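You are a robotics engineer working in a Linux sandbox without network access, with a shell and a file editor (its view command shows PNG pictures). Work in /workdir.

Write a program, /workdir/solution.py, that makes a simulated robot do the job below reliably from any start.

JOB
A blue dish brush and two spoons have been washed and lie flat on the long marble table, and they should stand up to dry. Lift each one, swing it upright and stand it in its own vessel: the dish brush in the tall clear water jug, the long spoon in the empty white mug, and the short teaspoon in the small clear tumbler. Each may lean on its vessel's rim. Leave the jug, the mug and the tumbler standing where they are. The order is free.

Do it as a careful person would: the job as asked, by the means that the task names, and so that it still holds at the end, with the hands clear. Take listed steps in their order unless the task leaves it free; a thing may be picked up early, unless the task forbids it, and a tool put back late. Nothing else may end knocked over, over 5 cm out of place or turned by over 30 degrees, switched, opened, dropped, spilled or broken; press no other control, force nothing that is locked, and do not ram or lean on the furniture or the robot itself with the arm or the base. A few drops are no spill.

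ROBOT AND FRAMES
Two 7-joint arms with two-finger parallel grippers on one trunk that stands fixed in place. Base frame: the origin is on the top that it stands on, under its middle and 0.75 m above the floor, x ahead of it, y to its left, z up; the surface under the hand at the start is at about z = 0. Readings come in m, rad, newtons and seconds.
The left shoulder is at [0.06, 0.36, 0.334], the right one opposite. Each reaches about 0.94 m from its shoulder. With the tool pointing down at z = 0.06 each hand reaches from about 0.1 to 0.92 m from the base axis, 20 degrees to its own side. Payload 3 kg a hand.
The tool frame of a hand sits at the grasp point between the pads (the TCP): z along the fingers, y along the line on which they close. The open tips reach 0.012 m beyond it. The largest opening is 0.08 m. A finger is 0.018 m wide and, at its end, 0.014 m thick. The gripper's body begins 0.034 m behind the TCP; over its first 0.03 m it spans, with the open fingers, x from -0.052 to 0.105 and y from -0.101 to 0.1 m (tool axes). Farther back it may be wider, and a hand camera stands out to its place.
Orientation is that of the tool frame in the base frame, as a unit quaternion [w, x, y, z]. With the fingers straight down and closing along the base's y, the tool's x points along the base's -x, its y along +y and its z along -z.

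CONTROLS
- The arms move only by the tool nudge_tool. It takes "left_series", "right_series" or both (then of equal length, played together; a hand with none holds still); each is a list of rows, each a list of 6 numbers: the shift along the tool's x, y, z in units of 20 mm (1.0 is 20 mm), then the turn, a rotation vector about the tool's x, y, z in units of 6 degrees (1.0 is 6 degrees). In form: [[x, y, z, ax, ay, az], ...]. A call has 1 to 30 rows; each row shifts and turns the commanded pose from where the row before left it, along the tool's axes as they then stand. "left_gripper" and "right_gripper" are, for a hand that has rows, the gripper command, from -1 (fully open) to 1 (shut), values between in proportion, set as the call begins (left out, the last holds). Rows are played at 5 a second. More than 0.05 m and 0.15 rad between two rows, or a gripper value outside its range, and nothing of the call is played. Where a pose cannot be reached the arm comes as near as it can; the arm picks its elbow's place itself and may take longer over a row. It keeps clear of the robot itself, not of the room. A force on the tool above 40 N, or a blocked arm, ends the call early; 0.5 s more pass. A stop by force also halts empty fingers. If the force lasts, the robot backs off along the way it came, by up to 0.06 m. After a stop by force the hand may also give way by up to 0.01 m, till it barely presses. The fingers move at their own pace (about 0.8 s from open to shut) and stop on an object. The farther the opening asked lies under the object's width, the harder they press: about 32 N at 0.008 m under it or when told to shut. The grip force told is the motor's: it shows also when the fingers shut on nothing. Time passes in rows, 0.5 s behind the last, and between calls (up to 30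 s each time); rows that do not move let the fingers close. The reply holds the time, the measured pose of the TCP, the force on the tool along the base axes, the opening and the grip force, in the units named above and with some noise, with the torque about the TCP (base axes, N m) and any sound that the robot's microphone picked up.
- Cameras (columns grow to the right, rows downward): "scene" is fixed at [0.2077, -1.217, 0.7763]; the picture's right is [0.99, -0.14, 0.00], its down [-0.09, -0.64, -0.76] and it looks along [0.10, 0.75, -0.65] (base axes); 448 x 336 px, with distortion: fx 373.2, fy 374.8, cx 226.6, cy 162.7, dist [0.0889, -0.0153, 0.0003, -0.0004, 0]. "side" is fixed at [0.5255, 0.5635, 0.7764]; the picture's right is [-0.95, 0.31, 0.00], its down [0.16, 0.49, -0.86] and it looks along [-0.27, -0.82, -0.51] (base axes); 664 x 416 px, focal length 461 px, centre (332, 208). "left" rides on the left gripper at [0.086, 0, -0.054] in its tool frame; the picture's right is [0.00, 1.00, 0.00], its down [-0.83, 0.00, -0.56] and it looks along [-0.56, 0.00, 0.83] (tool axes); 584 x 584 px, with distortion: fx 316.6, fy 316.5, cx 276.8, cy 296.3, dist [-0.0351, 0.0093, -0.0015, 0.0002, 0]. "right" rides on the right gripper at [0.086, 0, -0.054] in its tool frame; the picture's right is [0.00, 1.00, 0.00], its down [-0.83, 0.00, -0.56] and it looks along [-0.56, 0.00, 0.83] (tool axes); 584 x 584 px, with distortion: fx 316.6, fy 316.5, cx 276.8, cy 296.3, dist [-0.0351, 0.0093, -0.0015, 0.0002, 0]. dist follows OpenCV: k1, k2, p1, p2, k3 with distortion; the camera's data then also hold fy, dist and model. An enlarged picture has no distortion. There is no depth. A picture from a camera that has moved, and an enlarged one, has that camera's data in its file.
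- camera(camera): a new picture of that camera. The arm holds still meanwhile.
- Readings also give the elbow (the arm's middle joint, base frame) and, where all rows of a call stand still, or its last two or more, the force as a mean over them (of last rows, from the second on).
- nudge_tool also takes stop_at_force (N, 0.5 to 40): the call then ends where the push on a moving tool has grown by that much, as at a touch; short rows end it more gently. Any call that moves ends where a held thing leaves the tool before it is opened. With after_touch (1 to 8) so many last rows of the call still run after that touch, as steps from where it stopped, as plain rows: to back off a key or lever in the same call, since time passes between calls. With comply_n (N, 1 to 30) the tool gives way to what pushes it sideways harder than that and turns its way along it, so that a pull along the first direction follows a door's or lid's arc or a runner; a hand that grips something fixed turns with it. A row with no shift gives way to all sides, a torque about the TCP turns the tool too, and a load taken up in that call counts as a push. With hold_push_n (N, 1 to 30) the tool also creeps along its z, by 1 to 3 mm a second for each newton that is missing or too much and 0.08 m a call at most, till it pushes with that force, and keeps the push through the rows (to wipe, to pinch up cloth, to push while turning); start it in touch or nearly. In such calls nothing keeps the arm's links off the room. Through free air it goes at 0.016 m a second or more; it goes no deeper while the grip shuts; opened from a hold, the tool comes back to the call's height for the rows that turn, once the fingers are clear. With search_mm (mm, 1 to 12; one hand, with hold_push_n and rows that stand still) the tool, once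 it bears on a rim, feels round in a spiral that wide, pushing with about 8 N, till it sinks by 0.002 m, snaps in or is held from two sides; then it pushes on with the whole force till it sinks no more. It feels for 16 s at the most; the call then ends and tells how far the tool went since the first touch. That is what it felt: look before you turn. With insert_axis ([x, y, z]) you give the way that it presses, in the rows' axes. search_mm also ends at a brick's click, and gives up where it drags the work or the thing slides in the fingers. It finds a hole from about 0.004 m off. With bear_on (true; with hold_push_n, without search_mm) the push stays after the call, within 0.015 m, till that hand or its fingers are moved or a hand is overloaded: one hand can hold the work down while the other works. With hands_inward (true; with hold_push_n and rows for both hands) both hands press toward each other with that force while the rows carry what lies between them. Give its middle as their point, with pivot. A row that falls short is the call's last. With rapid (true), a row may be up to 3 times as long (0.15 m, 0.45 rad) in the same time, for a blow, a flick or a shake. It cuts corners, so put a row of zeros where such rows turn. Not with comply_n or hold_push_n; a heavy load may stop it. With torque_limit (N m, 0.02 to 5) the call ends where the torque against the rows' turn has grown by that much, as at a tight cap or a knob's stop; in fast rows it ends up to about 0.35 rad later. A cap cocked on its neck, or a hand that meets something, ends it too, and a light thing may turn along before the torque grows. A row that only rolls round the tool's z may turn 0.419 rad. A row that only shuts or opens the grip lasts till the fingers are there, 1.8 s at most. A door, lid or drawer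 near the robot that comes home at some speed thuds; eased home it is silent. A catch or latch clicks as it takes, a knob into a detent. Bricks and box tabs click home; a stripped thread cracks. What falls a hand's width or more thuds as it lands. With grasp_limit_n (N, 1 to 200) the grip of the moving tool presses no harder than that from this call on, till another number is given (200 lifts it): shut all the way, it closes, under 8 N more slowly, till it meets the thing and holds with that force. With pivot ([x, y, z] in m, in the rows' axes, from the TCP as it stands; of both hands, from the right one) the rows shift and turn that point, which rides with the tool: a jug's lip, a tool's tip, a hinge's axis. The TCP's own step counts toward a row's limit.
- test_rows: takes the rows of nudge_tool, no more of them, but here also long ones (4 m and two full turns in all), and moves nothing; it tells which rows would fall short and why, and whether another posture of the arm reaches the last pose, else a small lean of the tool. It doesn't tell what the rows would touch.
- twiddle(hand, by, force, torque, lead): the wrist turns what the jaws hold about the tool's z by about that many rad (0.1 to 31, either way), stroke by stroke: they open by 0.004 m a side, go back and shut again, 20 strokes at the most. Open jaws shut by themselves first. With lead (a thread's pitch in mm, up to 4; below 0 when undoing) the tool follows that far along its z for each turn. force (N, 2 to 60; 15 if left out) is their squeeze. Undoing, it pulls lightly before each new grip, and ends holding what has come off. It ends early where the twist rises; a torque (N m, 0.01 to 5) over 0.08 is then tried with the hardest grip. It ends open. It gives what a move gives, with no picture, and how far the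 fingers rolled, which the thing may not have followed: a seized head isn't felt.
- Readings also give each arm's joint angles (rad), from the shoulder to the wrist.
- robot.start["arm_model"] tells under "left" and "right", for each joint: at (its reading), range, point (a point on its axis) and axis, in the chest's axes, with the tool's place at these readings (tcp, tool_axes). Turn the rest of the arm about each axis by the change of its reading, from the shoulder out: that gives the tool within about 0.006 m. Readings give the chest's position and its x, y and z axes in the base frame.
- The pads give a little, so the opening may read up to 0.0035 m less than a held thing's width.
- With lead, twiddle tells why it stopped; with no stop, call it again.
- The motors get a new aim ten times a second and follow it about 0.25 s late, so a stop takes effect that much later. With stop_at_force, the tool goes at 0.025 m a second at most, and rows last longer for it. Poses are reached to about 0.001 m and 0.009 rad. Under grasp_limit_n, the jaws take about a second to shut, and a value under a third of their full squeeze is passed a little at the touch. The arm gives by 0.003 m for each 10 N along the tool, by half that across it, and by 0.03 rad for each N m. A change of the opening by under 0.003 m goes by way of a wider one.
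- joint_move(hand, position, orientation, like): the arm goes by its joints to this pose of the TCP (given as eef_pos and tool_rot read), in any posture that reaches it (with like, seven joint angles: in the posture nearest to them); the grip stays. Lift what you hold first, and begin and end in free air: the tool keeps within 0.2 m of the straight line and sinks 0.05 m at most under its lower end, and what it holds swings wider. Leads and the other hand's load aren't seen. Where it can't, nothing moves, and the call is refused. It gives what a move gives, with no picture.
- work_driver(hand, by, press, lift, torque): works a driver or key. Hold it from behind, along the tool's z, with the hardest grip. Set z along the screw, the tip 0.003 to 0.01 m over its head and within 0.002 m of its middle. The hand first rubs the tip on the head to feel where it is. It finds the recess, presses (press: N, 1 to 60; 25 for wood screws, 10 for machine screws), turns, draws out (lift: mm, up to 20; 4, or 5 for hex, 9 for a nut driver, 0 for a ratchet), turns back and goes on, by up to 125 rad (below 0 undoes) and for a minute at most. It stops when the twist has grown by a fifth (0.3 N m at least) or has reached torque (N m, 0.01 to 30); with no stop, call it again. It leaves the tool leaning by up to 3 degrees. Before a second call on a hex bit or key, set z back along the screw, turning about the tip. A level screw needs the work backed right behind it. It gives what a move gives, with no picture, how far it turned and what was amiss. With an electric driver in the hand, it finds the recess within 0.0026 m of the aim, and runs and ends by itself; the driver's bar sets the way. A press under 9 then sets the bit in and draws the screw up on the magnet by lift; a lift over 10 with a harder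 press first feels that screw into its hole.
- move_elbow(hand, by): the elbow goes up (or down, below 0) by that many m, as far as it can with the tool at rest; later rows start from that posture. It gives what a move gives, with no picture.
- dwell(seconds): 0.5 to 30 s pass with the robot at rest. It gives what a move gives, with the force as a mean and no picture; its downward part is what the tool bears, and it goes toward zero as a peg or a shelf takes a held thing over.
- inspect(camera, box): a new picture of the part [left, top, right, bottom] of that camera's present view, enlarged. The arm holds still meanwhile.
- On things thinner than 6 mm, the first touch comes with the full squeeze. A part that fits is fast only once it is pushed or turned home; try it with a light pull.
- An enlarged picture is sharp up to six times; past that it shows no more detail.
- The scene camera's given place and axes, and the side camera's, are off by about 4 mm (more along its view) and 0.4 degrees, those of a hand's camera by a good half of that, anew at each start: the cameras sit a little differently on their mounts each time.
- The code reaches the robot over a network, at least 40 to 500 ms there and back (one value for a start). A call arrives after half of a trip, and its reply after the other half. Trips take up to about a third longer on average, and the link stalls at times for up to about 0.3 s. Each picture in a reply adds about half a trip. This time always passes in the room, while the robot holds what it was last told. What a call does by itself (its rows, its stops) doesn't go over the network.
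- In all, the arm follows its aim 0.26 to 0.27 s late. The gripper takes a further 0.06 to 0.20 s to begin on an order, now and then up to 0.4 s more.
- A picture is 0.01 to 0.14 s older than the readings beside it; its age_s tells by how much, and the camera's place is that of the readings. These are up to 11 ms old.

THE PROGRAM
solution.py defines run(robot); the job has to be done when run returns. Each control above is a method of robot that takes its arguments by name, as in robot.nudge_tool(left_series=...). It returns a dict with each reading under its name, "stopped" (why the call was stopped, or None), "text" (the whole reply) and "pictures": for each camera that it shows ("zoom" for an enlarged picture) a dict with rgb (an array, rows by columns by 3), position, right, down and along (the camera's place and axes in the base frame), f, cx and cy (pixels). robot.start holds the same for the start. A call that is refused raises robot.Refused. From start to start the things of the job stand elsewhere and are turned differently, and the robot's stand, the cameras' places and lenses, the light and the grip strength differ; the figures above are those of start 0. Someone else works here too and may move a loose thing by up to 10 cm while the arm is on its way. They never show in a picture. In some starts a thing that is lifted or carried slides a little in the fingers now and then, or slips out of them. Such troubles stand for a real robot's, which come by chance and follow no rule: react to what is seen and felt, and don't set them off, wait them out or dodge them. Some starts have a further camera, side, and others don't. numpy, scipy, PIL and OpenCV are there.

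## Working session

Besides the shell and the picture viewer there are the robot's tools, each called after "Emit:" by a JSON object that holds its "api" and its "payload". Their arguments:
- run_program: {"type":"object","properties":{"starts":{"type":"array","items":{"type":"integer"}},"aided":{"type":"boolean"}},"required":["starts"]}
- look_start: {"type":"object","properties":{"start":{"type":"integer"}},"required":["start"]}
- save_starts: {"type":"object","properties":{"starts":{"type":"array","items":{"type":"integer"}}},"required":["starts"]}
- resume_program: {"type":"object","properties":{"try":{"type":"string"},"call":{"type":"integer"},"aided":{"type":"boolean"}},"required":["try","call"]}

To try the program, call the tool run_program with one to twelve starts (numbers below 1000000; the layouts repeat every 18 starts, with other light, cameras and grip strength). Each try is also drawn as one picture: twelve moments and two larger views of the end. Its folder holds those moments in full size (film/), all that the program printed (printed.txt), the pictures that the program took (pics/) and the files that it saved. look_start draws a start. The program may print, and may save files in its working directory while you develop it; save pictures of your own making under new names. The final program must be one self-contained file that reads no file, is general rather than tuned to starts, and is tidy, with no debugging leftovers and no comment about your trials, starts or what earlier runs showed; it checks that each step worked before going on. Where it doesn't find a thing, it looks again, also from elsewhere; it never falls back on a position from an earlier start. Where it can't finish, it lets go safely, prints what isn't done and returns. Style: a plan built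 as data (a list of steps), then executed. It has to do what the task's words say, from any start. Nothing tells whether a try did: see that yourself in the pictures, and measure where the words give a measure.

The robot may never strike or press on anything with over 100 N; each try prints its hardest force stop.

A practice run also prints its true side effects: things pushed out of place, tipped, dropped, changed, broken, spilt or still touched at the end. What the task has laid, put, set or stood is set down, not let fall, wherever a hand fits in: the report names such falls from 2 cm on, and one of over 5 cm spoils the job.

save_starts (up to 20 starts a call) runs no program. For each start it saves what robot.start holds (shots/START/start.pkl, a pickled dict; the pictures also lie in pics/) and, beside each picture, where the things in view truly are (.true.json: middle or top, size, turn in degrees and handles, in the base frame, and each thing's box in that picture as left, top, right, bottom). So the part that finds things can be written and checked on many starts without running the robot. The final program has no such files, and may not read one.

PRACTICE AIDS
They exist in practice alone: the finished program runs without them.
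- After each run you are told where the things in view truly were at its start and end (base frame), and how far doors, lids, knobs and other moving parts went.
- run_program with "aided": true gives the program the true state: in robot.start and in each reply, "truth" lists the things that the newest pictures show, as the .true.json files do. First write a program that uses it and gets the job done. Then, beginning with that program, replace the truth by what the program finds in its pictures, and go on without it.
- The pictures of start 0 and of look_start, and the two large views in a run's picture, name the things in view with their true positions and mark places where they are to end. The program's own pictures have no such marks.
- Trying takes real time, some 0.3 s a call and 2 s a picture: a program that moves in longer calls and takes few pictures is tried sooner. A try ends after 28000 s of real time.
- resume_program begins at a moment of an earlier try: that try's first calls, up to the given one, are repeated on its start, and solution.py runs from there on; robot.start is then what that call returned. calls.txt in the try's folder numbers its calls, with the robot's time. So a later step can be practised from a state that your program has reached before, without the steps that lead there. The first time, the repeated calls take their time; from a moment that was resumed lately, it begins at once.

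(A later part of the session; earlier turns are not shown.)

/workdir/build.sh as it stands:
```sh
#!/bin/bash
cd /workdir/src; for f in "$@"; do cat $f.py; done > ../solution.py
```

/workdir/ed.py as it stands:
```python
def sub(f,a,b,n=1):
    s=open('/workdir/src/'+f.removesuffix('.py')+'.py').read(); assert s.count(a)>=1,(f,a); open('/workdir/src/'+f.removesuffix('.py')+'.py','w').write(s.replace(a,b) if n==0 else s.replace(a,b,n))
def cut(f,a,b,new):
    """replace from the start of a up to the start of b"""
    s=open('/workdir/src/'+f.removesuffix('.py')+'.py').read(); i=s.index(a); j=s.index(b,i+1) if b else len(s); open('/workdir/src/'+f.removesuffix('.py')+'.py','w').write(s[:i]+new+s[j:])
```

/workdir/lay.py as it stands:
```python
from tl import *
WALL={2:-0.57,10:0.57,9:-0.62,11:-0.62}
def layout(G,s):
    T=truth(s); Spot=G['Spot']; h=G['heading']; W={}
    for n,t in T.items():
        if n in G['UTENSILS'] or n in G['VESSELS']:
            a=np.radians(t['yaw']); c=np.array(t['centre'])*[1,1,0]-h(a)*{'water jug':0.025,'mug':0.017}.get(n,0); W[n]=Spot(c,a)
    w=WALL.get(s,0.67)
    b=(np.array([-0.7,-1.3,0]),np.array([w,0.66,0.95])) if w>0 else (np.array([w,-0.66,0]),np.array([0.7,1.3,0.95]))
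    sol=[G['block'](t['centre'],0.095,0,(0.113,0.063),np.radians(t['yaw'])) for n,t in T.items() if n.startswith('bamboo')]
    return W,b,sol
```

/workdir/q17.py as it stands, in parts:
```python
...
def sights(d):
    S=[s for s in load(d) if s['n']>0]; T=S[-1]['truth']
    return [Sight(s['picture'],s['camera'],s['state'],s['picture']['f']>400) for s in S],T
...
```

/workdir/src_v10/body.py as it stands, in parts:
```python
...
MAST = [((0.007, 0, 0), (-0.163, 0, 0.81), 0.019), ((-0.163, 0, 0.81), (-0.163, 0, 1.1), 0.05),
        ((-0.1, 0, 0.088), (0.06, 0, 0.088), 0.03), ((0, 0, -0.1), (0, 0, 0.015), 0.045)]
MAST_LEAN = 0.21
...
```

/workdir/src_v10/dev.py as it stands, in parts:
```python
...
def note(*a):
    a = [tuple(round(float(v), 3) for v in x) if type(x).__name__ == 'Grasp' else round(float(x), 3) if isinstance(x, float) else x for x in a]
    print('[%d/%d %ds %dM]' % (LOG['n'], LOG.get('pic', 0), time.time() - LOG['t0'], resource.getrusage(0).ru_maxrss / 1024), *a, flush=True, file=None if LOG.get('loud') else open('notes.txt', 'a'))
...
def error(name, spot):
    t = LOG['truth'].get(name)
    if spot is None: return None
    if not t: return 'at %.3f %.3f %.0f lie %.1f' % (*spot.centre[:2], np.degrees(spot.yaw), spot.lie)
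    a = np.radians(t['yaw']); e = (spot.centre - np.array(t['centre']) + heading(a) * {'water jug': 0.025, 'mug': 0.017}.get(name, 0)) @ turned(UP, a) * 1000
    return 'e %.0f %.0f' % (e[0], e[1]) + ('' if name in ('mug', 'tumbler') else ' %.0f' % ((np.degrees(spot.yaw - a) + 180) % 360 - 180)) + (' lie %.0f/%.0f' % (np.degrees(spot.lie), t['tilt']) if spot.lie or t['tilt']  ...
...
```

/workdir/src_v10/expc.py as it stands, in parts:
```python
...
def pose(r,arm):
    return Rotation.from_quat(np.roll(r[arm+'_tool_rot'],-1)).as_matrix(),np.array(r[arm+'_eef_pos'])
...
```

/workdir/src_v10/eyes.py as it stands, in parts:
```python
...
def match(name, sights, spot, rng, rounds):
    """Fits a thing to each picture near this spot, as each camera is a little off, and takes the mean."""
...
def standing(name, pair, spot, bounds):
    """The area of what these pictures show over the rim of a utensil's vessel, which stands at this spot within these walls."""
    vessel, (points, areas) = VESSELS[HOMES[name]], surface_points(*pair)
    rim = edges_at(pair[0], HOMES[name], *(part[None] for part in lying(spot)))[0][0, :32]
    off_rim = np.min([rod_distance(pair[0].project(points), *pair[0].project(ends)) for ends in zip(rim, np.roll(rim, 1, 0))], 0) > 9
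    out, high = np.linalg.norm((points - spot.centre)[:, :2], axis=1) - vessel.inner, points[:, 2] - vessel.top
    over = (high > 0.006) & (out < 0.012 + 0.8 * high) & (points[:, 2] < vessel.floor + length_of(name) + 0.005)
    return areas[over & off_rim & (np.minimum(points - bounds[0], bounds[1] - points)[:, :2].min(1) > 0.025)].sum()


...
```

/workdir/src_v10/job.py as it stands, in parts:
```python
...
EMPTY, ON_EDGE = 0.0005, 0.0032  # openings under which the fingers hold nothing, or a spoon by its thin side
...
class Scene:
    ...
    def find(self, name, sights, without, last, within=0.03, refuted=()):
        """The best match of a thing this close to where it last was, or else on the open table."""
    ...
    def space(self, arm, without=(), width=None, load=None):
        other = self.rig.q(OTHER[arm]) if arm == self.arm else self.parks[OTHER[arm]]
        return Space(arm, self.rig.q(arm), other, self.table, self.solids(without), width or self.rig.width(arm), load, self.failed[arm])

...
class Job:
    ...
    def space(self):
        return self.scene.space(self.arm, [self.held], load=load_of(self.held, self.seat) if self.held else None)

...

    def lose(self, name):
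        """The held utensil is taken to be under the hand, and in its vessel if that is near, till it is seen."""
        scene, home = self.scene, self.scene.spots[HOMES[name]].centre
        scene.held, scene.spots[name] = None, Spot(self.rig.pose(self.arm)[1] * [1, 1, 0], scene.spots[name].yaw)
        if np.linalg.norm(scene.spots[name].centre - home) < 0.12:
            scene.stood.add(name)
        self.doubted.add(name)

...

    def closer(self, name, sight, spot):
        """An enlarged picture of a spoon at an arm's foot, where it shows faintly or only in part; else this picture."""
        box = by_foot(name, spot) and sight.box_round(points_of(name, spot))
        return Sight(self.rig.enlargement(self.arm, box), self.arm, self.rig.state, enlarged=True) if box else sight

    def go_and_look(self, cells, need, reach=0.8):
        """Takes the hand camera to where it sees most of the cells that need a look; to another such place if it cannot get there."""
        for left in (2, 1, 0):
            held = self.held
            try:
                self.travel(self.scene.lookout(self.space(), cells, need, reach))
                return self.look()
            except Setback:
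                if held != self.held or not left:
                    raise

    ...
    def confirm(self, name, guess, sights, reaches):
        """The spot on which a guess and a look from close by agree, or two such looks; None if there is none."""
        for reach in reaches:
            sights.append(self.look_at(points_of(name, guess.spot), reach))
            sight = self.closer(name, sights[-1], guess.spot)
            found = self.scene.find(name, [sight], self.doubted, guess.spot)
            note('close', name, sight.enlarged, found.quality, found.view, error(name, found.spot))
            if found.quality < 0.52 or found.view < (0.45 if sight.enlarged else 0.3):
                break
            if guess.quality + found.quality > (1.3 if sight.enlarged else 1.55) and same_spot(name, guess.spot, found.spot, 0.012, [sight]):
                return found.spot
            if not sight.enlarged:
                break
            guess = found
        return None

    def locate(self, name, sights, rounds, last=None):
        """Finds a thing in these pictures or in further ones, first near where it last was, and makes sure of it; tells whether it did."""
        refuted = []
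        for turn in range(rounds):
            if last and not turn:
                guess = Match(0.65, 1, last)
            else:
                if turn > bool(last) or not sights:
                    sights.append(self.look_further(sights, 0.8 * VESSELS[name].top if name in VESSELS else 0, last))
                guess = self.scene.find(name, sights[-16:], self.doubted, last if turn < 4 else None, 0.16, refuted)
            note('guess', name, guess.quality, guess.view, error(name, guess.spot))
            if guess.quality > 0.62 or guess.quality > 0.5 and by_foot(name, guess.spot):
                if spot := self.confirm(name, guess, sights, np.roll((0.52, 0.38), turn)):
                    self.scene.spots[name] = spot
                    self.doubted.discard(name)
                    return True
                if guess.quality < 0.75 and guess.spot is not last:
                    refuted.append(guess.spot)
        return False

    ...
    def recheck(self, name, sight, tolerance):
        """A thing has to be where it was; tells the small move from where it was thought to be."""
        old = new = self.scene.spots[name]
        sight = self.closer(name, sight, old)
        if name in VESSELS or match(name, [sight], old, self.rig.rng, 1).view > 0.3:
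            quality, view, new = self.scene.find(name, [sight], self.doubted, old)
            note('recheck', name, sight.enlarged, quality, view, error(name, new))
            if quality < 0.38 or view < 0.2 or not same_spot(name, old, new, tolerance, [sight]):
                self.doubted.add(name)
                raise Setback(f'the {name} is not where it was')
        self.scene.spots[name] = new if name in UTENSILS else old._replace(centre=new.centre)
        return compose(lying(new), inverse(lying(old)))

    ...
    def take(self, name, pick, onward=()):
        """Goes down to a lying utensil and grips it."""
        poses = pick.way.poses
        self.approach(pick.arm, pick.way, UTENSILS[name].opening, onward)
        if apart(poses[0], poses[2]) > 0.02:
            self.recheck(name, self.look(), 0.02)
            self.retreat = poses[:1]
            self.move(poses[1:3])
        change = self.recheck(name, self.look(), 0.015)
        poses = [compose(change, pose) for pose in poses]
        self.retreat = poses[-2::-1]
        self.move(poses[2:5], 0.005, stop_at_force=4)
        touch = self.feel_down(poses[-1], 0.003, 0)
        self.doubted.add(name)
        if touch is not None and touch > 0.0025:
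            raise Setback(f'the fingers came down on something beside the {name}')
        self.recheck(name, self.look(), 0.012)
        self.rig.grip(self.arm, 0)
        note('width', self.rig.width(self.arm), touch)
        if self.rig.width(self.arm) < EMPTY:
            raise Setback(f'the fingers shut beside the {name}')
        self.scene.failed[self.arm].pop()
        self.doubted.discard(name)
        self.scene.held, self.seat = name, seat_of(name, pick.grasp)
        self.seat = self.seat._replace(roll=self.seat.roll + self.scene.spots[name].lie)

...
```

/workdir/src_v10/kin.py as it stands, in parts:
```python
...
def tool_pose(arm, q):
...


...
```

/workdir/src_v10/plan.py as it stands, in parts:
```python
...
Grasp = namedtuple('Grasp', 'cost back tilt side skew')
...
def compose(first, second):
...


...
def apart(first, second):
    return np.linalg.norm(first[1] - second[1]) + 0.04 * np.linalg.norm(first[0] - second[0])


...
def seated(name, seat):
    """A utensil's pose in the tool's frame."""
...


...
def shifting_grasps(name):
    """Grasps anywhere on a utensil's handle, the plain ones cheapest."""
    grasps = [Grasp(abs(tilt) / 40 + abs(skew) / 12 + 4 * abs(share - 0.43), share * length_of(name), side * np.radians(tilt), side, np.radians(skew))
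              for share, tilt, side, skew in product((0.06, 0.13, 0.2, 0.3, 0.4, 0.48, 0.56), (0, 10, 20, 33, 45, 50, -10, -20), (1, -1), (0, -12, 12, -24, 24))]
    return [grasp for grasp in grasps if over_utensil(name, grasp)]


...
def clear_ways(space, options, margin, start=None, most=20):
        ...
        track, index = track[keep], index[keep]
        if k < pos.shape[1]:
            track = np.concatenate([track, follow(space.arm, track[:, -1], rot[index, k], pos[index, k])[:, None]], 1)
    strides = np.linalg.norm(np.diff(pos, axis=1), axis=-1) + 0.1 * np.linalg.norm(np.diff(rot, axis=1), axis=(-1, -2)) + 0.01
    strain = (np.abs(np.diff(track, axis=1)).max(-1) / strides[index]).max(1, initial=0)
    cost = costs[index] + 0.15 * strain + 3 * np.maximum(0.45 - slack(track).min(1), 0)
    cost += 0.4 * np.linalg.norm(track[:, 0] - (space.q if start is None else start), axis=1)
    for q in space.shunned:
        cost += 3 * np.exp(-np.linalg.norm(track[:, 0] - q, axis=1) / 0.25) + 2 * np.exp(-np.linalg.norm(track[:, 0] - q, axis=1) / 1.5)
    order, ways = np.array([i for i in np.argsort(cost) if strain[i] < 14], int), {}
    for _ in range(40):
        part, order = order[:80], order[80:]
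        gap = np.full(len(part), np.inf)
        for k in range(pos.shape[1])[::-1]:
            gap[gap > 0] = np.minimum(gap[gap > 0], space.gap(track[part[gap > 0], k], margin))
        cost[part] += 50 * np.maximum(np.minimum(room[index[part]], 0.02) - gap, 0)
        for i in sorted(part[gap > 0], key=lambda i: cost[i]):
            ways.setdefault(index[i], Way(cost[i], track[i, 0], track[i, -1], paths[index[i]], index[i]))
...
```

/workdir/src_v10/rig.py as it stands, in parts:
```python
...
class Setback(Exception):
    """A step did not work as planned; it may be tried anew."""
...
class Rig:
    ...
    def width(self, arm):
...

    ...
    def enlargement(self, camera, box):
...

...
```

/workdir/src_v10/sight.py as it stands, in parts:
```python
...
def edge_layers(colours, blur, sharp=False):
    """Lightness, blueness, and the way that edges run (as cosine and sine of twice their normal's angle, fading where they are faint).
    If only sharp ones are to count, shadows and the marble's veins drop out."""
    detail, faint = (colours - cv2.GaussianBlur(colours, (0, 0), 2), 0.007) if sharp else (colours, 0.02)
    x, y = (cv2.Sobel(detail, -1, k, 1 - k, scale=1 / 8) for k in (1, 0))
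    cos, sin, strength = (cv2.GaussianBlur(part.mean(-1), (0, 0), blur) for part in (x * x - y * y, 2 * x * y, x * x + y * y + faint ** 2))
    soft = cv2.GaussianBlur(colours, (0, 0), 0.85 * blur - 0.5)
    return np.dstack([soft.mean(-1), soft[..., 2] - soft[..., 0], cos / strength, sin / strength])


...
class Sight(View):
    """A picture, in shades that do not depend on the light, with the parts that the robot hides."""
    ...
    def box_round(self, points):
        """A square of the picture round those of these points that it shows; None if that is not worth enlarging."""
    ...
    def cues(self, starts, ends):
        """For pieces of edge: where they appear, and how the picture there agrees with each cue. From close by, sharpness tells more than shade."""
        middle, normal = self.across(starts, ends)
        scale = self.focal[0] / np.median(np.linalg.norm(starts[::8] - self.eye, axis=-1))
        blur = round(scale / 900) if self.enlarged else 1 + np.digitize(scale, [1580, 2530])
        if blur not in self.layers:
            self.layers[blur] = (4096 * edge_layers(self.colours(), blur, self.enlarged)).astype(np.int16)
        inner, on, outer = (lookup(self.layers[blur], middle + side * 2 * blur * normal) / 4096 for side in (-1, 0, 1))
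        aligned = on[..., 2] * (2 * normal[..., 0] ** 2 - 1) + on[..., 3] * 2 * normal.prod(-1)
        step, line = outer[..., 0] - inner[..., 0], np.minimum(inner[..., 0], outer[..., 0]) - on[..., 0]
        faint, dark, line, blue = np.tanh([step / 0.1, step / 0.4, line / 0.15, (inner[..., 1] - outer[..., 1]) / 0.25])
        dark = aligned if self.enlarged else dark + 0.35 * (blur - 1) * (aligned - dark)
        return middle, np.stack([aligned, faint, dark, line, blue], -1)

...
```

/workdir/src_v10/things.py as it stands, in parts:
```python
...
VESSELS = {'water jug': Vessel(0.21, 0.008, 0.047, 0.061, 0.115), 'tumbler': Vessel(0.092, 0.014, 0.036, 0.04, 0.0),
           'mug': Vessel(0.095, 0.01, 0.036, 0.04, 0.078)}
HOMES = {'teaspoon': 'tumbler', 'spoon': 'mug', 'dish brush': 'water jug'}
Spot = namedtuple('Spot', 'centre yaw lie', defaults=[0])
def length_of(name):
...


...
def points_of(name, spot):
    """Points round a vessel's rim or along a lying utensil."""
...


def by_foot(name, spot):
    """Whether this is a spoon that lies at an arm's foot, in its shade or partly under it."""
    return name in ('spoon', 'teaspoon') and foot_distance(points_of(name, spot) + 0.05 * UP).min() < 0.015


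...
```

```bash
cd /workdir; cat ed.py; cat > e_.py <<'E'
from ed import *
sub('things',"HOMES = {","SPOONS = ('spoon', 'teaspoon')\nHOMES = {")
sub('things',"return name in ('spoon', 'teaspoon') and","return name in SPOONS and")
sub('body',"((-0.1, 0, 0.088), (0.06, 0, 0.088), 0.03)","((-0.1, 0, 0.088), (0.06, 0, 0.088), 0.037)")
sub('plan',"    return np.linalg.norm(first[1] - second[1]) + 0.04 * np.linalg.norm(first[0] - second[0])",
 "    return np.linalg.norm(first[1] - second[1], axis=-1) + 0.04 * np.linalg.norm(first[0] - second[0], axis=(-1, -2))")
sub('plan',"""        cost += 3 * np.exp(-np.linalg.norm(track[:, 0] - q, axis=1) / 0.25) + 2 * np.exp(-np.linalg.norm(track[:, 0] - q, axis=1) / 1.5)
""","""        by_arm, by_hand = np.linalg.norm(track[:, 0] - q, axis=1), apart((rot[index, 0], pos[index, 0]), tool_pose(space.arm, q))
        cost += 3 * np.exp(-by_arm / 0.25) + 1.5 * np.exp(-by_arm / 1.5) + 2 * np.exp(-by_hand / 0.025)
""")
sub('plan',"""    grasps = [Grasp(abs(tilt) / 40 + abs(skew) / 12 + 4 * abs(share - 0.43), share * length_of(name), side * np.radians(tilt), side, np.radians(skew))
              for share, tilt, side, skew in product((0.06, 0.13, 0.2, 0.3, 0.4, 0.48, 0.56), (0, 10, 20, 33, 45, 50, -10, -20), (1, -1), (0, -12, 12, -24, 24))]
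""","""    shares = {0.06: 4, 0.13: 1.6, 0.2: 1, 0.3: 0.5, 0.4: 0.1, 0.48: 0.2, 0.56: 0.6}
    grasps = [Grasp(abs(tilt) / 40 + abs(skew) / 12 + shares[share], share * length_of(name), side * np.radians(tilt), side, np.radians(skew))
              for share, tilt, side, skew in product(shares, (0, 10, 20, 33, 45, 50, -10, -20), (1, -1), (0, -12, 12, -24, 24))]
""")
sub('sight','''"""Lightness, blueness, and''','''"""Lightness, blueness against the marble's, and''')
sub('sight',"""    return np.dstack([soft.mean(-1), soft[..., 2] - soft[..., 0], cos / strength, sin / strength])
""","""    light, blue = soft.mean(-1), soft[..., 2] - soft[..., 0]
    return np.dstack([light, blue - np.median(blue[light >= np.percentile(light, 65)]), cos / strength, sin / strength])
""")
sub('sight',"""        dark = aligned if self.enlarged else dark + 0.35 * (blur - 1) * (aligned - dark)
""","""        dark += 0.35 * (blur - 1) * (aligned - dark)
        if self.enlarged:
            off_marble = np.clip(2 * np.abs(outer[..., 1] + 0.08) - 0.32, 0, 1)
            aligned = dark = aligned - off_marble
""")
sub('eyes',"""    return areas[over & off_rim &""","""    inside = (high > -0.04) & (out < -0.012) & (high <= 0.006) & (name in SPOONS)
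    return areas[(over | inside) & off_rim &""")
sub('eyes',"show over the rim of a utensil's vessel","show in and over the mouth of a utensil's vessel")
cut('job',"    def closer(self","    def go_and_look",'''    def examine(self, name, sight, spot, enough):
        """The best match round this spot, and the picture for it: an enlarged one of a spoon that shows faintly or lies at an arm's foot."""
        found = self.scene.find(name, [sight], self.doubted, spot)
        faint = name in SPOONS and 0.3 < found.quality < enough
        if box := (faint or by_foot(name, spot)) and sight.box_round(points_of(name, spot)):
            sight = Sight(self.rig.enlargement(self.arm, box), self.arm, self.rig.state, enlarged=True)
            found = self.scene.find(name, [sight], self.doubted, spot, 0.07)
        note('close', name, sight.enlarged, found.quality, found.view, error(name, found.spot))
        return found, sight

''')
cut('job',"""            sight = self.closer(name, sights[-1], guess.spot)""","            if found.quality < 0.52","""            found, sight = self.examine(name, sights[-1], guess.spot, 1.55 - guess.quality)
""")
sub('job',"if guess.quality > 0.62 or guess.quality > 0.5 and by_foot(name, guess.spot):","if guess.quality > (0.5 if name in SPOONS else 0.62):")
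cut('job',"        sight = self.closer(name, sight, old)","            if quality < 0.38","""        if name in VESSELS or by_foot(name, old) or match(name, [sight], old, self.rig.rng, 1).view > 0.3:
            (quality, view, new), sight = self.examine(name, sight, old, 0.45)
""")
E
python3 e_.py; grep -n "def recheck" -A14 src/job.py
```

```text
def sub(f,a,b,n=1):
    s=open('/workdir/src/'+f.removesuffix('.py')+'.py').read(); assert s.count(a)>=1,(f,a); open('/workdir/src/'+f.removesuffix('.py')+'.py','w').write(s.replace(a,b) if n==0 else s.replace(a,b,n))
def cut(f,a,b,new):
    """replace from the start of a up to the start of b"""
    s=open('/workdir/src/'+f.removesuffix('.py')+'.py').read(); i=s.index(a); j=s.index(b,i+1) if b else len(s); open('/workdir/src/'+f.removesuffix('.py')+'.py','w').write(s[:i]+new+s[j:])
411:    def recheck(self, name, sight, tolerance):
412-        """A thing has to be where it was; tells the small move from where it was thought to be."""
413-        old = new = self.scene.spots[name]
414-        if name in VESSELS or by_foot(name, old) or match(name, [sight], old, self.rig.rng, 1).view > 0.3:
415-            (quality, view, new), sight = self.examine(name, sight, old, 0.45)
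416-            if quality < 0.38 or view < 0.2 or not same_spot(name, old, new, tolerance, [sight]):
417-                self.doubted.add(name)
418-                raise Setback(f'the {name} is not where it was')
419-        self.scene.spots[name] = new if name in UTENSILS else old._replace(centre=new.centre)
420-        return compose(lying(new), inverse(lying(old)))
421-
422-    def measure_seat(self, sights):
423-        seat, quality = seat_seen(self.held, sights, self.rig.width(self.arm), self.seat, self.rig.rng)
424-        note('seat', self.held, len(sights), quality, np.r_[1000 * seat.back, np.degrees(seat[1:4])].round(), seat_error(self.held, seat, self.rig.pose(self.arm)))
425-        if quality < 0.35:
```

```bash
cd /workdir; cat > e_.py <<'E'
from ed import *
cut('job',"        if name in VESSELS or by_foot(name, old) or match","            if quality < 0.38","""        found, sight = self.examine(name, sight, old, 0.45)
        if name in VESSELS or match(name, [sight], old, self.rig.rng, 1).view > 0.3:
            quality, view, new = found
""")
cut('job',"    def lose(self","        self.doubted.add(name)",'''    def lose(self, name):
        """The held utensil is taken to be under where it was held, and in its vessel if that is near, till it is seen."""
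        scene, (rot, pos) = self.scene, compose(self.rig.pose(self.arm), seated(name, self.seat))
        scene.held, scene.spots[name] = None, Spot(pos * [1, 1, 0], np.arctan2(rot[1, 0], rot[0, 0]))
        if np.linalg.norm(scene.spots[name].centre - scene.spots[HOMES[name]].centre) < 0.11:
            scene.stood.add(name)
''')
sub('job',"""        if self.rig.width(self.arm) < EMPTY:
            raise Setback(f'the fingers shut beside the {name}')""","""        if self.rig.width(self.arm) < EMPTY or self.rig.state['stopped']:
            raise Setback(f'the fingers did not shut on the {name}')""")
E
python3 e_.py; cat mock.py | head -90; grep -n "spoon" runs/036_start226/notes.txt | sed -n 1,30p | cut -c1-110
```

```text
import os; os.environ['OMP_NUM_THREADS']=os.environ['OPENBLAS_NUM_THREADS']='1'
from lay import *
import sys,time,io,contextlib,traceback
G=src('kin','cam','body','rig','things','plan','room','sight','shapes','eyes','dev','job','main'); globals().update(G)
TY={0:-.08,1:-.18,2:.03,3:.22,4:.27,5:.12,6:-.18,7:.02,8:.12,9:.13,10:.22,11:.23,12:-.08,13:.02,14:.12,15:-.08,16:-.18,17:-.08}
class Mock:
    class Refused(Exception): pass
    def __init__(s,k,seed=None):
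        s.start=start(k); s.st={a:b for a,b in s.start.items() if a not in('pictures','text')}; s.W=layout(G,k)[0]; s.held=None; s.n=0; s.calls={}; s.done={}
        w=WALL.get(k,0.67); s.table=Table([w-0.38*np.sign(w),TY[k]])
        if seed is not None:
            rng=np.random.default_rng(seed*100+k)
            for n in rng.choice(list(s.W),2,replace=False):
                for _ in range(200):
                    sp=Spot(s.W[n].centre+heading(rng.uniform(0,7))*rng.uniform(0.04,0.1),s.W[n].yaw+rng.uniform(-.3,.3))
                    pts=np.array([sp.centre+heading(sp.yaw)*p[0] for p in sections(n,9)[0]]) if n in UTENSILS else sp.centre[None]; r=0.02 if n in UTENSILS else VESSELS[n].outer+0.005
                    sol=[x for m in s.W if m!=n for x in solids_of(m,s.W[m])]+Eyes.boxes(None,0,s.table)+[block((0,0),1,0.045),block((.06,.36),1,0.06),block((.06,-.36),1,0.06)]
                    if min(block_distance(pts,x).min() for x in sol)>r and s.table.inset(pts).min()>r: s.W[n]=sp;break
    def setq(s,arm,q):
        R,p=tool_pose(arm,q); s.st[arm+'_joint angles']=list(q); s.st[arm+'_eef_pos']=list(p); s.st[arm+'_tool_rot']=list(np.roll(Rotation.from_matrix(R).as_quat(),1))
    def rep(s,k,stopped=None): s.calls[k]=s.calls.get(k,0)+1; return dict(s.st,stopped=stopped,text='')
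    def joint_move(s,hand,position,orientation,like): s.setq(hand,np.array(like)); return s.rep('j')
    def play(s,arm,rows,guard=False):
        q=np.array(s.st[arm+'_joint angles']); R,p=tool_pose(arm,q)
        for r in rows:
            p=p+R@np.array(r[:3])*0.02; R=R@Rotation.from_rotvec(np.array(r[3:])*np.radians(6)).as_matrix()
            q2=follow(arm,q[None],R[None],p[None])[0]
            if not slack(q2)>0: return q,'short'
            q0,q=q,q2
            if guard==3 and s.held and s.held[2]:
                n,H,_=s.held; T=compose((R,p),inverse(H)); v=HOMES[n]
                if (T[1]+T[0]@section(n,length_of(n))[0])[2]<VESSELS[v].floor-0.0005 and r[2]!=0 and (R@r[:3])[2]<-0.9*np.linalg.norm(r[:3]): return q0,'as much as was asked'
        return q,None
    def test_rows(s,**kw):
        (k,rows),=kw.items(); return {'text':'fall short' if s.play(k[:-7],rows)[1] else ''}
    def nudge_tool(s,**kw):
        arm='left' if 'left_series' in kw else 'right'; g=kw.get(arm+'_gripper'); pose=tool_pose(arm,np.array(s.st[arm+'_joint angles']))
        if g is not None and not (g==1 and s.held):
            s.st[arm+'_grip_width']=0.04*(1-g)
            if g==1:
                for n in UTENSILS:
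                    if n not in s.W: continue
                    H=compose(inverse(lying(s.W[n])),pose); pts=sections(n,100)[0]; d=np.linalg.norm(pts-H[1],axis=1)
                    if d.min()<0.034:
                        back=d.argmin()/99*length_of(n); hang=0.012<back<{'spoon':0.066,'teaspoon':0.041,'dish brush':0.033}[n] and 0.6<H[0][0,2]<0.8
                        a=np.arctan2(H[0][0,1],-H[0][1,1]) if H[0][1,1]<0 else np.arctan2(-H[0][0,1],H[0][1,1]); c=pts[d.argmin()]; T=turned(UP,-a); H=compose((T,c-T@c),H); H=(H[0],H[1]*[1,0,1])
                        s.held=[n,H,None]; s.back=back; s.canhang=hang; s.st[arm+'_grip_width']=0.01
            elif s.held:
                n,H,hung=s.held; T=compose(pose,inverse(H)); s.held=None
                if hung: s.done[n]=T; del s.W[n]
                else: s.W[n]=Spot(T[1]*[1,1,0],np.arctan2(T[0][1,0],T[0][0,0]))
        q,why=s.play(arm,kw[arm+'_series'],kw.get('stop_at_force'))
        if s.st[arm+'_grip_width']>.07 and kw.get('stop_at_force')==3 and len(kw[arm+'_series'])>5: why='as much as was asked'; q=np.array(s.st[arm+'_joint angles'])
        if kw.get('stop_at_force')==18:
            n=min(UTENSILS,key=lambda n:np.linalg.norm(s.W[n].centre-pose[1]) if n in s.W else 9); s.W[n]=s.W[n]._replace(centre=s.W[n].centre+(tool_pose(arm,q)[1]-pose[1])*[1,1,0])
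        if kw.get('stop_at_force')==6:
            n=min(['spoon','teaspoon'],key=lambda n:np.linalg.norm(s.W[n].centre-pose[1]) if n in s.W else 9); s.raked=getattr(s,'raked',None) or (n,s.W[n].centre.copy(),pose[1].copy()); d=(tool_pose(arm,q)[1]-s.raked[2])*[1,1,0]
            s.W[n]=s.W[n]._replace(centre=s.raked[1]+2.1*d)
        else: s.raked=None
        s.setq(arm,q)
        if s.held and not s.held[2] and s.canhang and s.st[arm+'_eef_pos'][2]>0.09:
            s.seat=seat_of(s.held[0],Grasp(0,s.back,np.arcsin(s.held[1][0][0,2]),1,0))
            s.held[1:]=seat_hold(s.held[0],s.seat),True
        return s.rep('n',why if why!='short' else None)
    def camera(s,camera): s.rep('c'); return {'pictures':{camera:None}}
class Eyes:
    def boxes(s,sights,table): return [block(table.place([0.12,-0.02]),0.095,0,(0.116,0.066),np.radians(-93)),block(table.place([0.295,0.05]),0.095,0,(0.116,0.066),np.radians(-88))]
class Blind:
    eye=np.zeros(3)
    shown=enlarged=None
    def __init__(s,pic,cam,st):
        if cam in OTHER: s.hand=tool_pose(cam,np.array(st[cam+'_joint angles'])); s.axes,s.eye=compose(s.hand,(CAMERA_AXES,CAMERA_PLACE))
    def sample(s,_,c):
        l=(c-s.eye)@s.axes; return (np.abs(l[:,0])<0.8*l[:,2])&(l[:,1]>-0.8*l[:,2])&(l[:,1]<0.3*l[:,2])
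    def hide(s,*a): pass
    def box_round(s,*a): pass
def stub(r):
    G.update(Sight=Blind,find_boxes=lambda s,t:Eyes.boxes(0,0,t),find=lambda n,*a:Match(1,1,r.W.get(n)) if n in r.W else Match(0,0,None),match=lambda n,*a:Match(1,1,r.W.get(n)),standing=lambda n,*a:float(n in r.done),seat_seen=lambda *a:(r.seat,1))
_route=Space.route
def route(s,a,b,m,l,rng):
    t=time.time(); r=_route(s,a,b,m,l,rng); G['RT'].append(('+' if r else '-')+{0:'a',0.06:'b'}.get(l,'c')+('%d'%(time.time()-t) if time.time()-t>3 else '')); return r
Space.route=route
if __name__=='__main__':
    verbose='-v' in sys.argv
    for a in sys.argv[1:]:
        if a=='-v': continue
        G['RT']=[]; k,*seed=map(int,a.split(':')); r=Mock(k,*seed); stub(r); G['spy']=lambda r:r; G['find_table']=lambda s:r.table; LOG['t0']=t0=time.time(); LOG['loud']=1
        out=io.StringIO()
        with contextlib.redirect_stdout(sys.stdout if verbose else out):
            try: G['run'](r)
10:[52/14 79s 246M] guess spoon 0.847 2.082 e -1 0 -0
11:[61/16 93s 246M] close spoon True 1.082 1.221 e 1 -0 0
12:[61/16 101s 251M] guess teaspoon 1.1 2.352 e -2 1 -2
13:[74/17 119s 251M] close teaspoon False 1.042 1.229 e -2 -1 0
14:[74/17 125s 251M] SETBACK the teaspoon is better left till there is more room
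15:[75/17 142s 251M] shift left spoon (2.73, 0.011, -0.175, 1.0, -0.209) skim Spot(centre=array([0.044, 0.181,
16:[95/18 166s 251M] recheck spoon False 0.953 0.696 e 3 -4 -1
17:[99/19 170s 251M] recheck spoon False 0.821 0.696 e 2 -3 -1
19:[101/19 174s 251M] SETBACK the spoon slipped out of the fingers
20:[103/19 176s 251M] guess spoon 0.65 1 e -70 28 18
21:[110/20 181s 251M] close spoon False 0.426 1.238 e -83 3 175
22:[110/20 182s 251M] guess spoon 0.883 1.187 e -4 -2 -2
23:[113/22 188s 251M] close spoon True 1.053 1.425 e -2 -2 -1
24:[113/22 196s 251M] shift left spoon (1.73, 0.011, -0.175, 1.0, 0.0) skim Spot(centre=array([0.032, 0.185, 0
25:[122/23 206s 251M] recheck spoon False 1.046 0.696 e -5 -5 -5
26:[126/24 210s 251M] recheck spoon False 0.918 0.696 e -6 -4 -3
29:[128/24 213s 251M] SETBACK the spoon slipped out of the fingers
30:[130/24 215s 251M] guess spoon 0.65 1 e -86 19 8
31:[136/25 220s 251M] close spoon False 0.42 1.254 e -74 3 173
32:[136/25 221s 251M] guess spoon 0.819 1.194 e 1 -4 -0
33:[145/26 230s 251M] close spoon False 0.541 1.5 e 2 -1 1
34:[148/27 233s 251M] guess spoon 0.692 3.345 e 1 -3 0
35:[152/28 237s 251M] close spoon False 0.809 1.201 e 1 -4 -1
36:[161/29 247s 251M] guess spoon 0.523 0.492 e -177 -115 -36
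37:[169/30 258s 251M] guess spoon 0.839 1.565 e 201 38 153
38:[173/32 263s 251M] close spoon True 0.142 0.506 e 198 39 154
39:[178/33 271s 251M] guess spoon 0.709 1.861 e 186 40 158
40:[185/35 278s 251M] close spoon True 0.517 0.592 e 181 42 155
41:[190/36 285s 251M] guess spoon 0.482 0.304 e -95 -661 -111
42:[195/37 291s 251M] guess spoon 0.48 0.304 e -95 -661 -111
```

```bash
cd /workdir; cat > e_.py <<'E'
from ed import *
sub('job','''"""The spot on which a guess and a look from close by agree, or two such looks; None if there is none."""''','''"""Looks at a guessed spot from close by; tells the match there, and whether the guess or a second look bears it out."""''')
sub('job',"""                return found.spot
            if not sight.enlarged:
                break
            guess = found
        return None
""","""                return found, True
            if not sight.enlarged:
                break
            guess = found
        return found, False
""")
sub('job',"""                if spot := self.confirm(name, guess, sights, np.roll((0.52, 0.38), turn)):
                    self.scene.spots[name] = spot
""","""                found, sure = self.confirm(name, guess, sights, np.roll((0.52, 0.38), turn))
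                if sure:
                    self.scene.spots[name] = found.spot
""")
sub('job',"if guess.quality < 0.75 and guess.spot is not last:","if max(guess.quality, found.quality) < 0.75 and guess.spot is not last:")
E
python3 e_.py; export OMP_NUM_THREADS=1; (timeout 560 python3 mock.py 0 2 4 6 8 10 12 14 16 > /tmp/o0 2>&1 &) ; timeout 560 python3 mock.py 1 3 5 7 9 11 13 15 17 2>&1 | cut -c1-260; sleep 10; cut -c1-260 /tmp/o0
```

```text
1 ++++++++++++++++++++++++++a3++++a done 3 {'j': 142, 'c': 52, 'n': 89} 34s drag left teaspoon 7.063 [ 0.17 -0.284 0.018] [-0.24 | dragged [0.028 0.028 0. ] -0.001 None | shift right teaspoon (4.85, 0.018, 0.873, 1.0, 0.419 | shift left spoon (0.1, 0.076, -0.0
3 ++++++++++++++++++++++a-a+b-a+b+++a done 3 {'j': 126, 'c': 46, 'n': 73} 35s shift right teaspoon (0.45, 0.067, 0.175, 1.0, 0.0)  | shift left brush (0.2, 0.119, 0.0, 1.0, 0.0) HIGH  ['SETBACK the teaspoon is better left till there is more room'] 
5 +++++++++++++++++++++++a-a-b+c++++a done 3 {'j': 119, 'c': 49, 'n': 81} 33s shift left teaspoon (0.1, 0.056, 0.0, 1.0, 0.0) skim | shift right spoon (0.1, 0.076, 0.0, 1.0, 0.0) skim  | shift left brush (0.6, 0.099, 0.349, -1.0, 0.0) skim [] 
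7 ++++++++++++++++++++++++++a done 3 {'j': 102, 'c': 46, 'n': 71} 26s drag left spoon 2.482 [-0.024 -0.178 0.054] [-0.661  | dragged [0.111 0.046 0. ] -0.001 None | shift right brush (0.75, 0.074, 0.175, -1.0, 0.0) sk [] 
9 ++++++++++++++++++++++++++a done 3 {'j': 115, 'c': 52, 'n': 91} 35s drag left teaspoon 3.637 [0.004 0.514 0.037] [ 0.635 | dragged [-0.111 0.046 0. ] -0.001 None | shift left spoon (1.325, 0.091, 0.785, 1.0, 0.0) ski | shift left teaspoon (2.45, 0.067, 0.175
11 ++++++++++++++++++++a-a+b+a-a3+b+a done 3 {'j': 106, 'c': 46, 'n': 73} 35s shift left brush (0.1, 0.099, 0.0, 1.0, 0.0) skim  | shift left spoon (0.45, 0.091, 0.175, 1.0, 0.0) HIGH ['SETBACK the spoon is better left till there is more room'] 
13 +++++++++++++++a-a+b++++a-a+b++++a done 3 {'j': 113, 'c': 46, 'n': 73} 28s shift left spoon (0.45, 0.091, -0.175, 1.0, 0.0) ski | shift right brush (2.125, 0.05, 0.785, 1.0, 0.0) ski [] 
15 ++++++++++++++++++++a-a+b++++a-a+b+++a done 3 {'j': 133, 'c': 49, 'n': 81} 22s shift left teaspoon (0.2, 0.067, 0.0, 1.0, 0.0) skim | shift left spoon (0.1, 0.076, -0.0, -1.0, 0.0) skim  | shift right brush (0.7, 0.119, -0.349, -1.0, 0.0) HI [] 
17 ++++++++++++++++++++++a-a+b+++a done 3 {'j': 106, 'c': 49, 'n': 82} 26s shift right teaspoon (1.325, 0.067, 0.785, 1.0, 0.0) | shift left spoon (0.1, 0.076, 0.0, 1.0, 0.0) skim  | shift right brush (0.1, 0.099, -0.0, -1.0, 0.0) skim [] 
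0 +++++++++++++++++++++++a-a+b++++a done 3 {'j': 127, 'c': 49, 'n': 82} 34s shift left teaspoon (0.1, 0.056, 0.0, 1.0, 0.0) skim | shift left spoon (0.1, 0.076, -0.0, -1.0, 0.0) skim  | shift right brush (0.6, 0.099, 0.349, -1.0, 0.0) ski [] 
2 ++++++++++++++++++a-a+b+a-a+b4++++++a done 3 {'j': 161, 'c': 52, 'n': 91} 51s drag left teaspoon 7.203 [-0.06 0.443 0.024] [ 0.458 | dragged [0. 0.16 0. ] -0.001 None | shift left teaspoon (2.2, 0.067, -0.0, -1.0, 0.419)  | shift left brush (0.35, 0.099, 0.1
4 ++++++++++++++++++++++++++a done 3 {'j': 121, 'c': 46, 'n': 72} 24s shift right spoon (0.6, 0.106, 0.0, 1.0, 0.0) skim  | shift left brush (0.1, 0.099, 0.0, 1.0, 0.0) skim  [] 
6 ++++++++++++++++a-a-b+c++++a-a+b++++a done 3 {'j': 140, 'c': 49, 'n': 81} 29s shift right teaspoon (2.25, 0.028, 0.873, 1.0, 0.0)  | shift left spoon (0.2, 0.091, -0.0, -1.0, 0.0) skim  | shift right brush (0.45, 0.119, 0.175, -1.0, 0.0) sk [] 
8 +++++++++++++++++++++a-a+b++++a done 3 {'j': 111, 'c': 49, 'n': 81} 28s shift left teaspoon (1.0, 0.042, 0.349, 1.0, 0.0) sk | shift right spoon (0.1, 0.076, 0.0, 1.0, 0.0) skim  | shift right brush (0.35, 0.099, -0.175, -1.0, 0.0) s [] 
10 +++++++++++++++++++a-a-b+c++a-a+b+++a-a+b+a done 3 {'j': 167, 'c': 55, 'n': 101} 67s shift right brush (2.25, 0.05, 0.873, 1.0, 0.0) skim | shift left teaspoon (0.45, 0.067, -0.175, 1.0, 0.0)  | shift left teaspoon (1.35, 0.056, 0.873, 1.0, 0.0) s | shift l
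12 ++++++++++++++++++++++a-a+b++++a done 3 {'j': 105, 'c': 49, 'n': 81} 24s drag left teaspoon 3.856 [-0.122 -0.193 0.045] [-0.7 | dragged [0.148 0.061 0. ] -0.001 None | shift right spoon (2.5, 0.038, 0.349, 1.0, -0.209) s | shift right brush (0.2, 0.119, -0.
```

```bash
cd /workdir; ./build.sh kin cam body rig things plan room sight shapes eyes dev job main; wc -l solution.py; df -h /workdir | tail -1
```

```text
1999 solution.py
/dev/vda        252G  8.0G   74G  10% /
```

Emit:
{"api": "run_program", "payload": {"starts": [300,301,302,303,304,305,306,307,308], "aided": true}}

```text
start 300: the program ran to its end; ended at 411 s after 260 calls; force stops 0; side effects: none; picture: runs/037_start300/film.png
truly, at the start (base frame, m): dish brush middle [0.215, -0.64, 0.02], turned -62.0 degrees; water jug middle [0.467, -0.603, 0.105], turned 69.0 degrees; spoon middle [0.147, 0.0, 0.009], turned -77.0 degrees; mug middle [0.58, -0.242, 0.048], turned -176.0 degrees; teaspoon middle [-0.036, -0.236, 0.007], turned 165.0 degrees; tumbler middle [0.384, -0.369, 0.046], turned -54.0 degrees; bamboo lid middle [0.585, -0.03, 0.085], turned -88.0 degrees; bamboo lid middle [0.41, -0.1, 0.085], turned -93.0 degrees; tissue middle [0.407, -0.1, 0.068]
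truly, at the end (base frame, m): dish brush middle [0.482, -0.611, 0.126], turned -147.0 degrees; water jug middle [0.467, -0.603, 0.105], turned 69.0 degrees; spoon middle [0.596, -0.267, 0.083], turned 84.0 degrees; mug middle [0.58, -0.242, 0.048], turned -176.0 degrees; teaspoon middle [0.381, -0.381, 0.068], turned 77.0 degrees; tumbler middle [0.384, -0.369, 0.046], turned -54.0 degrees
The teaspoon stands in the tumbler.
The spoon stands in the mug.
The dish brush stands in the water jug.

start 301: the program ran to its end; ended at 444 s after 282 calls; force stops 1, the hardest at 40 N; side effects: none; picture: runs/037_start301/film.png
truly, at the start (base frame, m): dish brush middle [0.163, -0.588, 0.02], turned 56.0 degrees; water jug middle [0.404, -0.509, 0.105], turned -134.0 degrees; spoon middle [0.109, -0.198, 0.009], turned 82.0 degrees; mug middle [0.547, -0.203, 0.048], turned 92.0 degrees; teaspoon middle [-0.014, -0.106, 0.007], turned 21.0 degrees; tumbler middle [0.387, -0.314, 0.046], turned 105.0 degrees
truly, at the end (base frame, m): dish brush middle [0.439, -0.47, 0.125], turned -128.0 degrees; water jug middle [0.404, -0.509, 0.105], turned -134.0 degrees; spoon middle [0.561, -0.197, 0.083], turned -111.0 degrees; mug middle [0.547, -0.203, 0.048], turned 92.0 degrees; teaspoon middle [0.374, -0.313, 0.067], turned -2.0 degrees; tumbler middle [0.387, -0.314, 0.046], turned 105.0 degrees
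The teaspoon stands in the tumbler.
The spoon stands in the mug.
The dish brush stands in the water jug.

start 302: the program ran to its end; ended at 386 s after 231 calls; force stops 0; side effects: none; picture: runs/037_start302/film.png
truly, at the start (base frame, m): dish brush middle [0.33, -0.377, 0.02], turned 68.0 degrees; water jug middle [0.563, -0.44, 0.105], turned -140.0 degrees; spoon middle [0.108, -0.139, 0.009], turned -11.0 degrees; mug middle [0.573, -0.225, 0.048], turned 136.0 degrees; teaspoon middle [0.14, 0.058, 0.007], turned -26.0 degrees; tumbler middle [0.365, -0.181, 0.046], turned -52.0 degrees
truly, at the end (base frame, m): dish brush middle [0.554, -0.431, 0.126], turned 11.0 degrees; water jug middle [0.563, -0.44, 0.105], turned -140.0 degrees; spoon middle [0.598, -0.262, 0.083], turned 120.0 degrees; mug middle [0.573, -0.225, 0.048], turned 136.0 degrees; teaspoon middle [0.357, -0.171, 0.067], turned -58.0 degrees; tumbler middle [0.365, -0.181, 0.046], turned -52.0 degrees
The teaspoon stands in the tumbler.
The spoon stands in the mug.
The dish brush stands in the water jug.

start 303: the program ran to its end; ended at 590 s after 358 calls; force stops 0; side effects: none; picture: runs/037_start303/film.png
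truly, at the start (base frame, m): dish brush middle [0.06, -0.546, 0.02], turned -157.0 degrees; water jug middle [0.495, -0.691, 0.105], turned 19.0 degrees; spoon middle [0.245, -0.29, 0.009], turned 159.0 degrees; mug middle [0.567, -0.447, 0.048], turned -20.0 degrees; teaspoon middle [0.079, -0.161, 0.007], turned -34.0 degrees; tumbler middle [0.315, -0.439, 0.046], turned -50.0 degrees; bamboo lid middle [0.41, -0.1, 0.085], turned -93.0 degrees; bamboo lid middle [0.585, -0.03, 0.085], turned -88.0 degrees; tissue middle [0.407, -0.1, 0.068]; tissue box middle [0.41, -0.1, 0.041], turned -93.0 degrees; tissue box middle [0.585, -0.03, 0.041], turned -88.0 degrees
truly, at the end (base frame, m): dish brush middle [0.452, -0.719, 0.125], turned 46.0 degrees; water jug middle [0.495, -0.691, 0.105], turned 19.0 degrees; spoon middle [0.548, -0.468, 0.083], turned 83.0 degrees; mug middle [0.567, -0.447, 0.048], turned -20.0 degrees; teaspoon middle [0.31, -0.427, 0.067], turned -65.0 degrees; tumbler middle [0.315, -0.439, 0.046], turned -50.0 degrees
The teaspoon stands in the tumbler.
The spoon stands in the mug.
The dish brush stands in the water jug.

start 304: the program ran to its end; ended at 565 s after 366 calls; force stops 0; side effects: none; picture: runs/037_start304/film.png
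truly, at the start (base frame, m): dish brush middle [0.144, -0.763, 0.02], turned -82.0 degrees; water jug middle [0.369, -0.808, 0.105], turned -168.0 degrees; spoon middle [0.079, -0.18, 0.009], turned 178.0 degrees; mug middle [0.559, -0.716, 0.048], turned -126.0 degrees; teaspoon middle [0.208, -0.373, 0.007], turned 143.0 degrees; tumbler middle [0.301, -0.557, 0.046], turned -145.0 degrees; bamboo lid middle [0.41, -0.2, 0.085], turned -93.0 degrees; tissue middle [0.407, -0.2, 0.068]; bamboo lid middle [0.585, -0.13, 0.085], turned -88.0 degrees
truly, at the end (base frame, m): dish brush middle [0.378, -0.825, 0.125], turned 47.0 degrees; water jug middle [0.369, -0.808, 0.105], turned -168.0 degrees; spoon middle [0.579, -0.728, 0.083], turned 115.0 degrees; mug middle [0.559, -0.716, 0.048], turned -126.0 degrees; teaspoon middle [0.289, -0.56, 0.067], turned 14.0 degrees; tumbler middle [0.301, -0.558, 0.046], turned -145.0 degrees
The teaspoon stands in the tumbler.
The spoon stands in the mug.
The dish brush stands in the water jug.

start 305: the program ran to its end; ended at 467 s after 292 calls; force stops 0; side effects: none; picture: runs/037_start305/film.png
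truly, at the start (base frame, m): dish brush middle [0.167, -0.639, 0.02], turned -114.0 degrees; water jug middle [0.543, -0.706, 0.105], turned 68.0 degrees; spoon middle [0.203, -0.048, 0.009], turned 13.0 degrees; mug middle [0.578, -0.406, 0.048], turned -102.0 degrees; teaspoon middle [0.109, -0.202, 0.007], turned -104.0 degrees; tumbler middle [0.325, -0.498, 0.046], turned -106.0 degrees; bamboo lid middle [0.41, -0.1, 0.085], turned -93.0 degrees; bamboo lid middle [0.585, -0.03, 0.085], turned -88.0 degrees; tissue middle [0.406, -0.1, 0.068]
truly, at the end (base frame, m): dish brush middle [0.509, -0.721, 0.125], turned -18.0 degrees; water jug middle [0.543, -0.706, 0.105], turned 68.0 degrees; spoon middle [0.598, -0.367, 0.083], turned -129.0 degrees; mug middle [0.578, -0.406, 0.048], turned -102.0 degrees; teaspoon middle [0.32, -0.512, 0.068], turned 85.0 degrees; tumbler middle [0.328, -0.499, 0.046], turned -108.0 degrees
The teaspoon stands in the tumbler.
The spoon stands in the mug.
The dish brush stands in the water jug.

start 306: the program ran to its end; ended at 428 s after 265 calls; force stops 0; side effects: none; picture: runs/037_start306/film.png
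truly, at the start (base frame, m): dish brush middle [0.211, -0.695, 0.02], turned -42.0 degrees; water jug middle [0.461, -0.672, 0.105], turned 49.0 degrees; spoon middle [0.222, -0.05, 0.009], turned 9.0 degrees; mug middle [0.61, -0.465, 0.048], turned 72.0 degrees; teaspoon middle [0.167, -0.152, 0.007], turned 26.0 degrees; tumbler middle [0.413, -0.396, 0.046], turned -134.0 degrees; bamboo lid middle [0.585, -0.03, 0.085], turned -88.0 degrees; bamboo lid middle [0.41, -0.1, 0.085], turned -93.0 degrees; tissue middle [0.407, -0.1, 0.068]; tissue box middle [0.585, -0.03, 0.041], turned -88.0 degrees; tissue box middle [0.41, -0.1, 0.041], turned -93.0 degrees
truly, at the end (base frame, m): dish brush middle [0.424, -0.711, 0.125], turned 35.0 degrees; water jug middle [0.461, -0.672, 0.105], turned 49.0 degrees; spoon middle [0.606, -0.456, 0.083], turned -98.0 degrees; mug middle [0.61, -0.465, 0.048], turned 72.0 degrees; teaspoon middle [0.408, -0.408, 0.067], turned 74.0 degrees; tumbler middle [0.413, -0.396, 0.046], turned -134.0 degrees
The teaspoon stands in the tumbler.
The spoon stands in the mug.
The dish brush stands in the water jug.

start 307: the program ran to its end; ended at 642 s after 346 calls; force stops 0; side effects: none; picture: runs/037_start307/film.png
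truly, at the start (base frame, m): dish brush middle [0.141, -0.559, 0.02], turned -117.0 degrees; water jug middle [0.588, -0.756, 0.105], turned -164.0 degrees; spoon middle [0.085, -0.131, 0.009], turned 163.0 degrees; mug middle [0.611, -0.503, 0.048], turned -41.0 degrees; teaspoon middle [0.054, -0.277, 0.007], turned -176.0 degrees; tumbler middle [0.431, -0.384, 0.046], turned 12.0 degrees; bamboo lid middle [0.585, -0.13, 0.085], turned -88.0 degrees; bamboo lid middle [0.41, -0.2, 0.085], turned -93.0 degrees; tissue middle [0.406, -0.2, 0.068]; tissue box middle [0.585, -0.13, 0.041], turned -88.0 degrees; tissue box middle [0.41, -0.2, 0.041], turned -93.0 degrees
truly, at the end (base frame, m): dish brush middle [0.585, -0.742, 0.125], turned -8.0 degrees; water jug middle [0.588, -0.756, 0.105], turned -164.0 degrees; spoon middle [0.612, -0.469, 0.083], turned -132.0 degrees; mug middle [0.611, -0.503, 0.048], turned -41.0 degrees; teaspoon middle [0.426, -0.372, 0.067], turned -67.0 degrees; tumbler middle [0.431, -0.384, 0.046], turned 12.0 degrees
The teaspoon stands in the tumbler.
The spoon stands in the mug.
The dish brush stands in the water jug.

start 308: the program ran to its end; ended at 670 s after 385 calls; force stops 0; side effects: none; picture: runs/037_start308/film.png
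truly, at the start (base frame, m): dish brush middle [-0.19, 0.306, 0.02], turned 94.0 degrees; water jug middle [-0.296, 0.542, 0.105], turned 179.0 degrees; spoon middle [-0.021, 0.158, 0.009], turned 48.0 degrees; mug middle [-0.342, 0.391, 0.048], turned 8.0 degrees; teaspoon middle [-0.066, 0.366, 0.007], turned 129.0 degrees; tumbler middle [-0.467, 0.185, 0.046], turned -173.0 degrees
truly, at the end (base frame, m): dish brush middle [-0.262, 0.567, 0.125], turned -107.0 degrees; water jug middle [-0.296, 0.542, 0.105], turned 179.0 degrees; spoon middle [-0.337, 0.403, 0.083], turned -143.0 degrees; mug middle [-0.342, 0.391, 0.048], turned 8.0 degrees; teaspoon middle [-0.48, 0.183, 0.067], turned 7.0 degrees; tumbler middle [-0.467, 0.185, 0.046], turned -173.0 degrees
The teaspoon stands in the tumbler.
The spoon stands in the mug.
The dish brush stands in the water jug.
```

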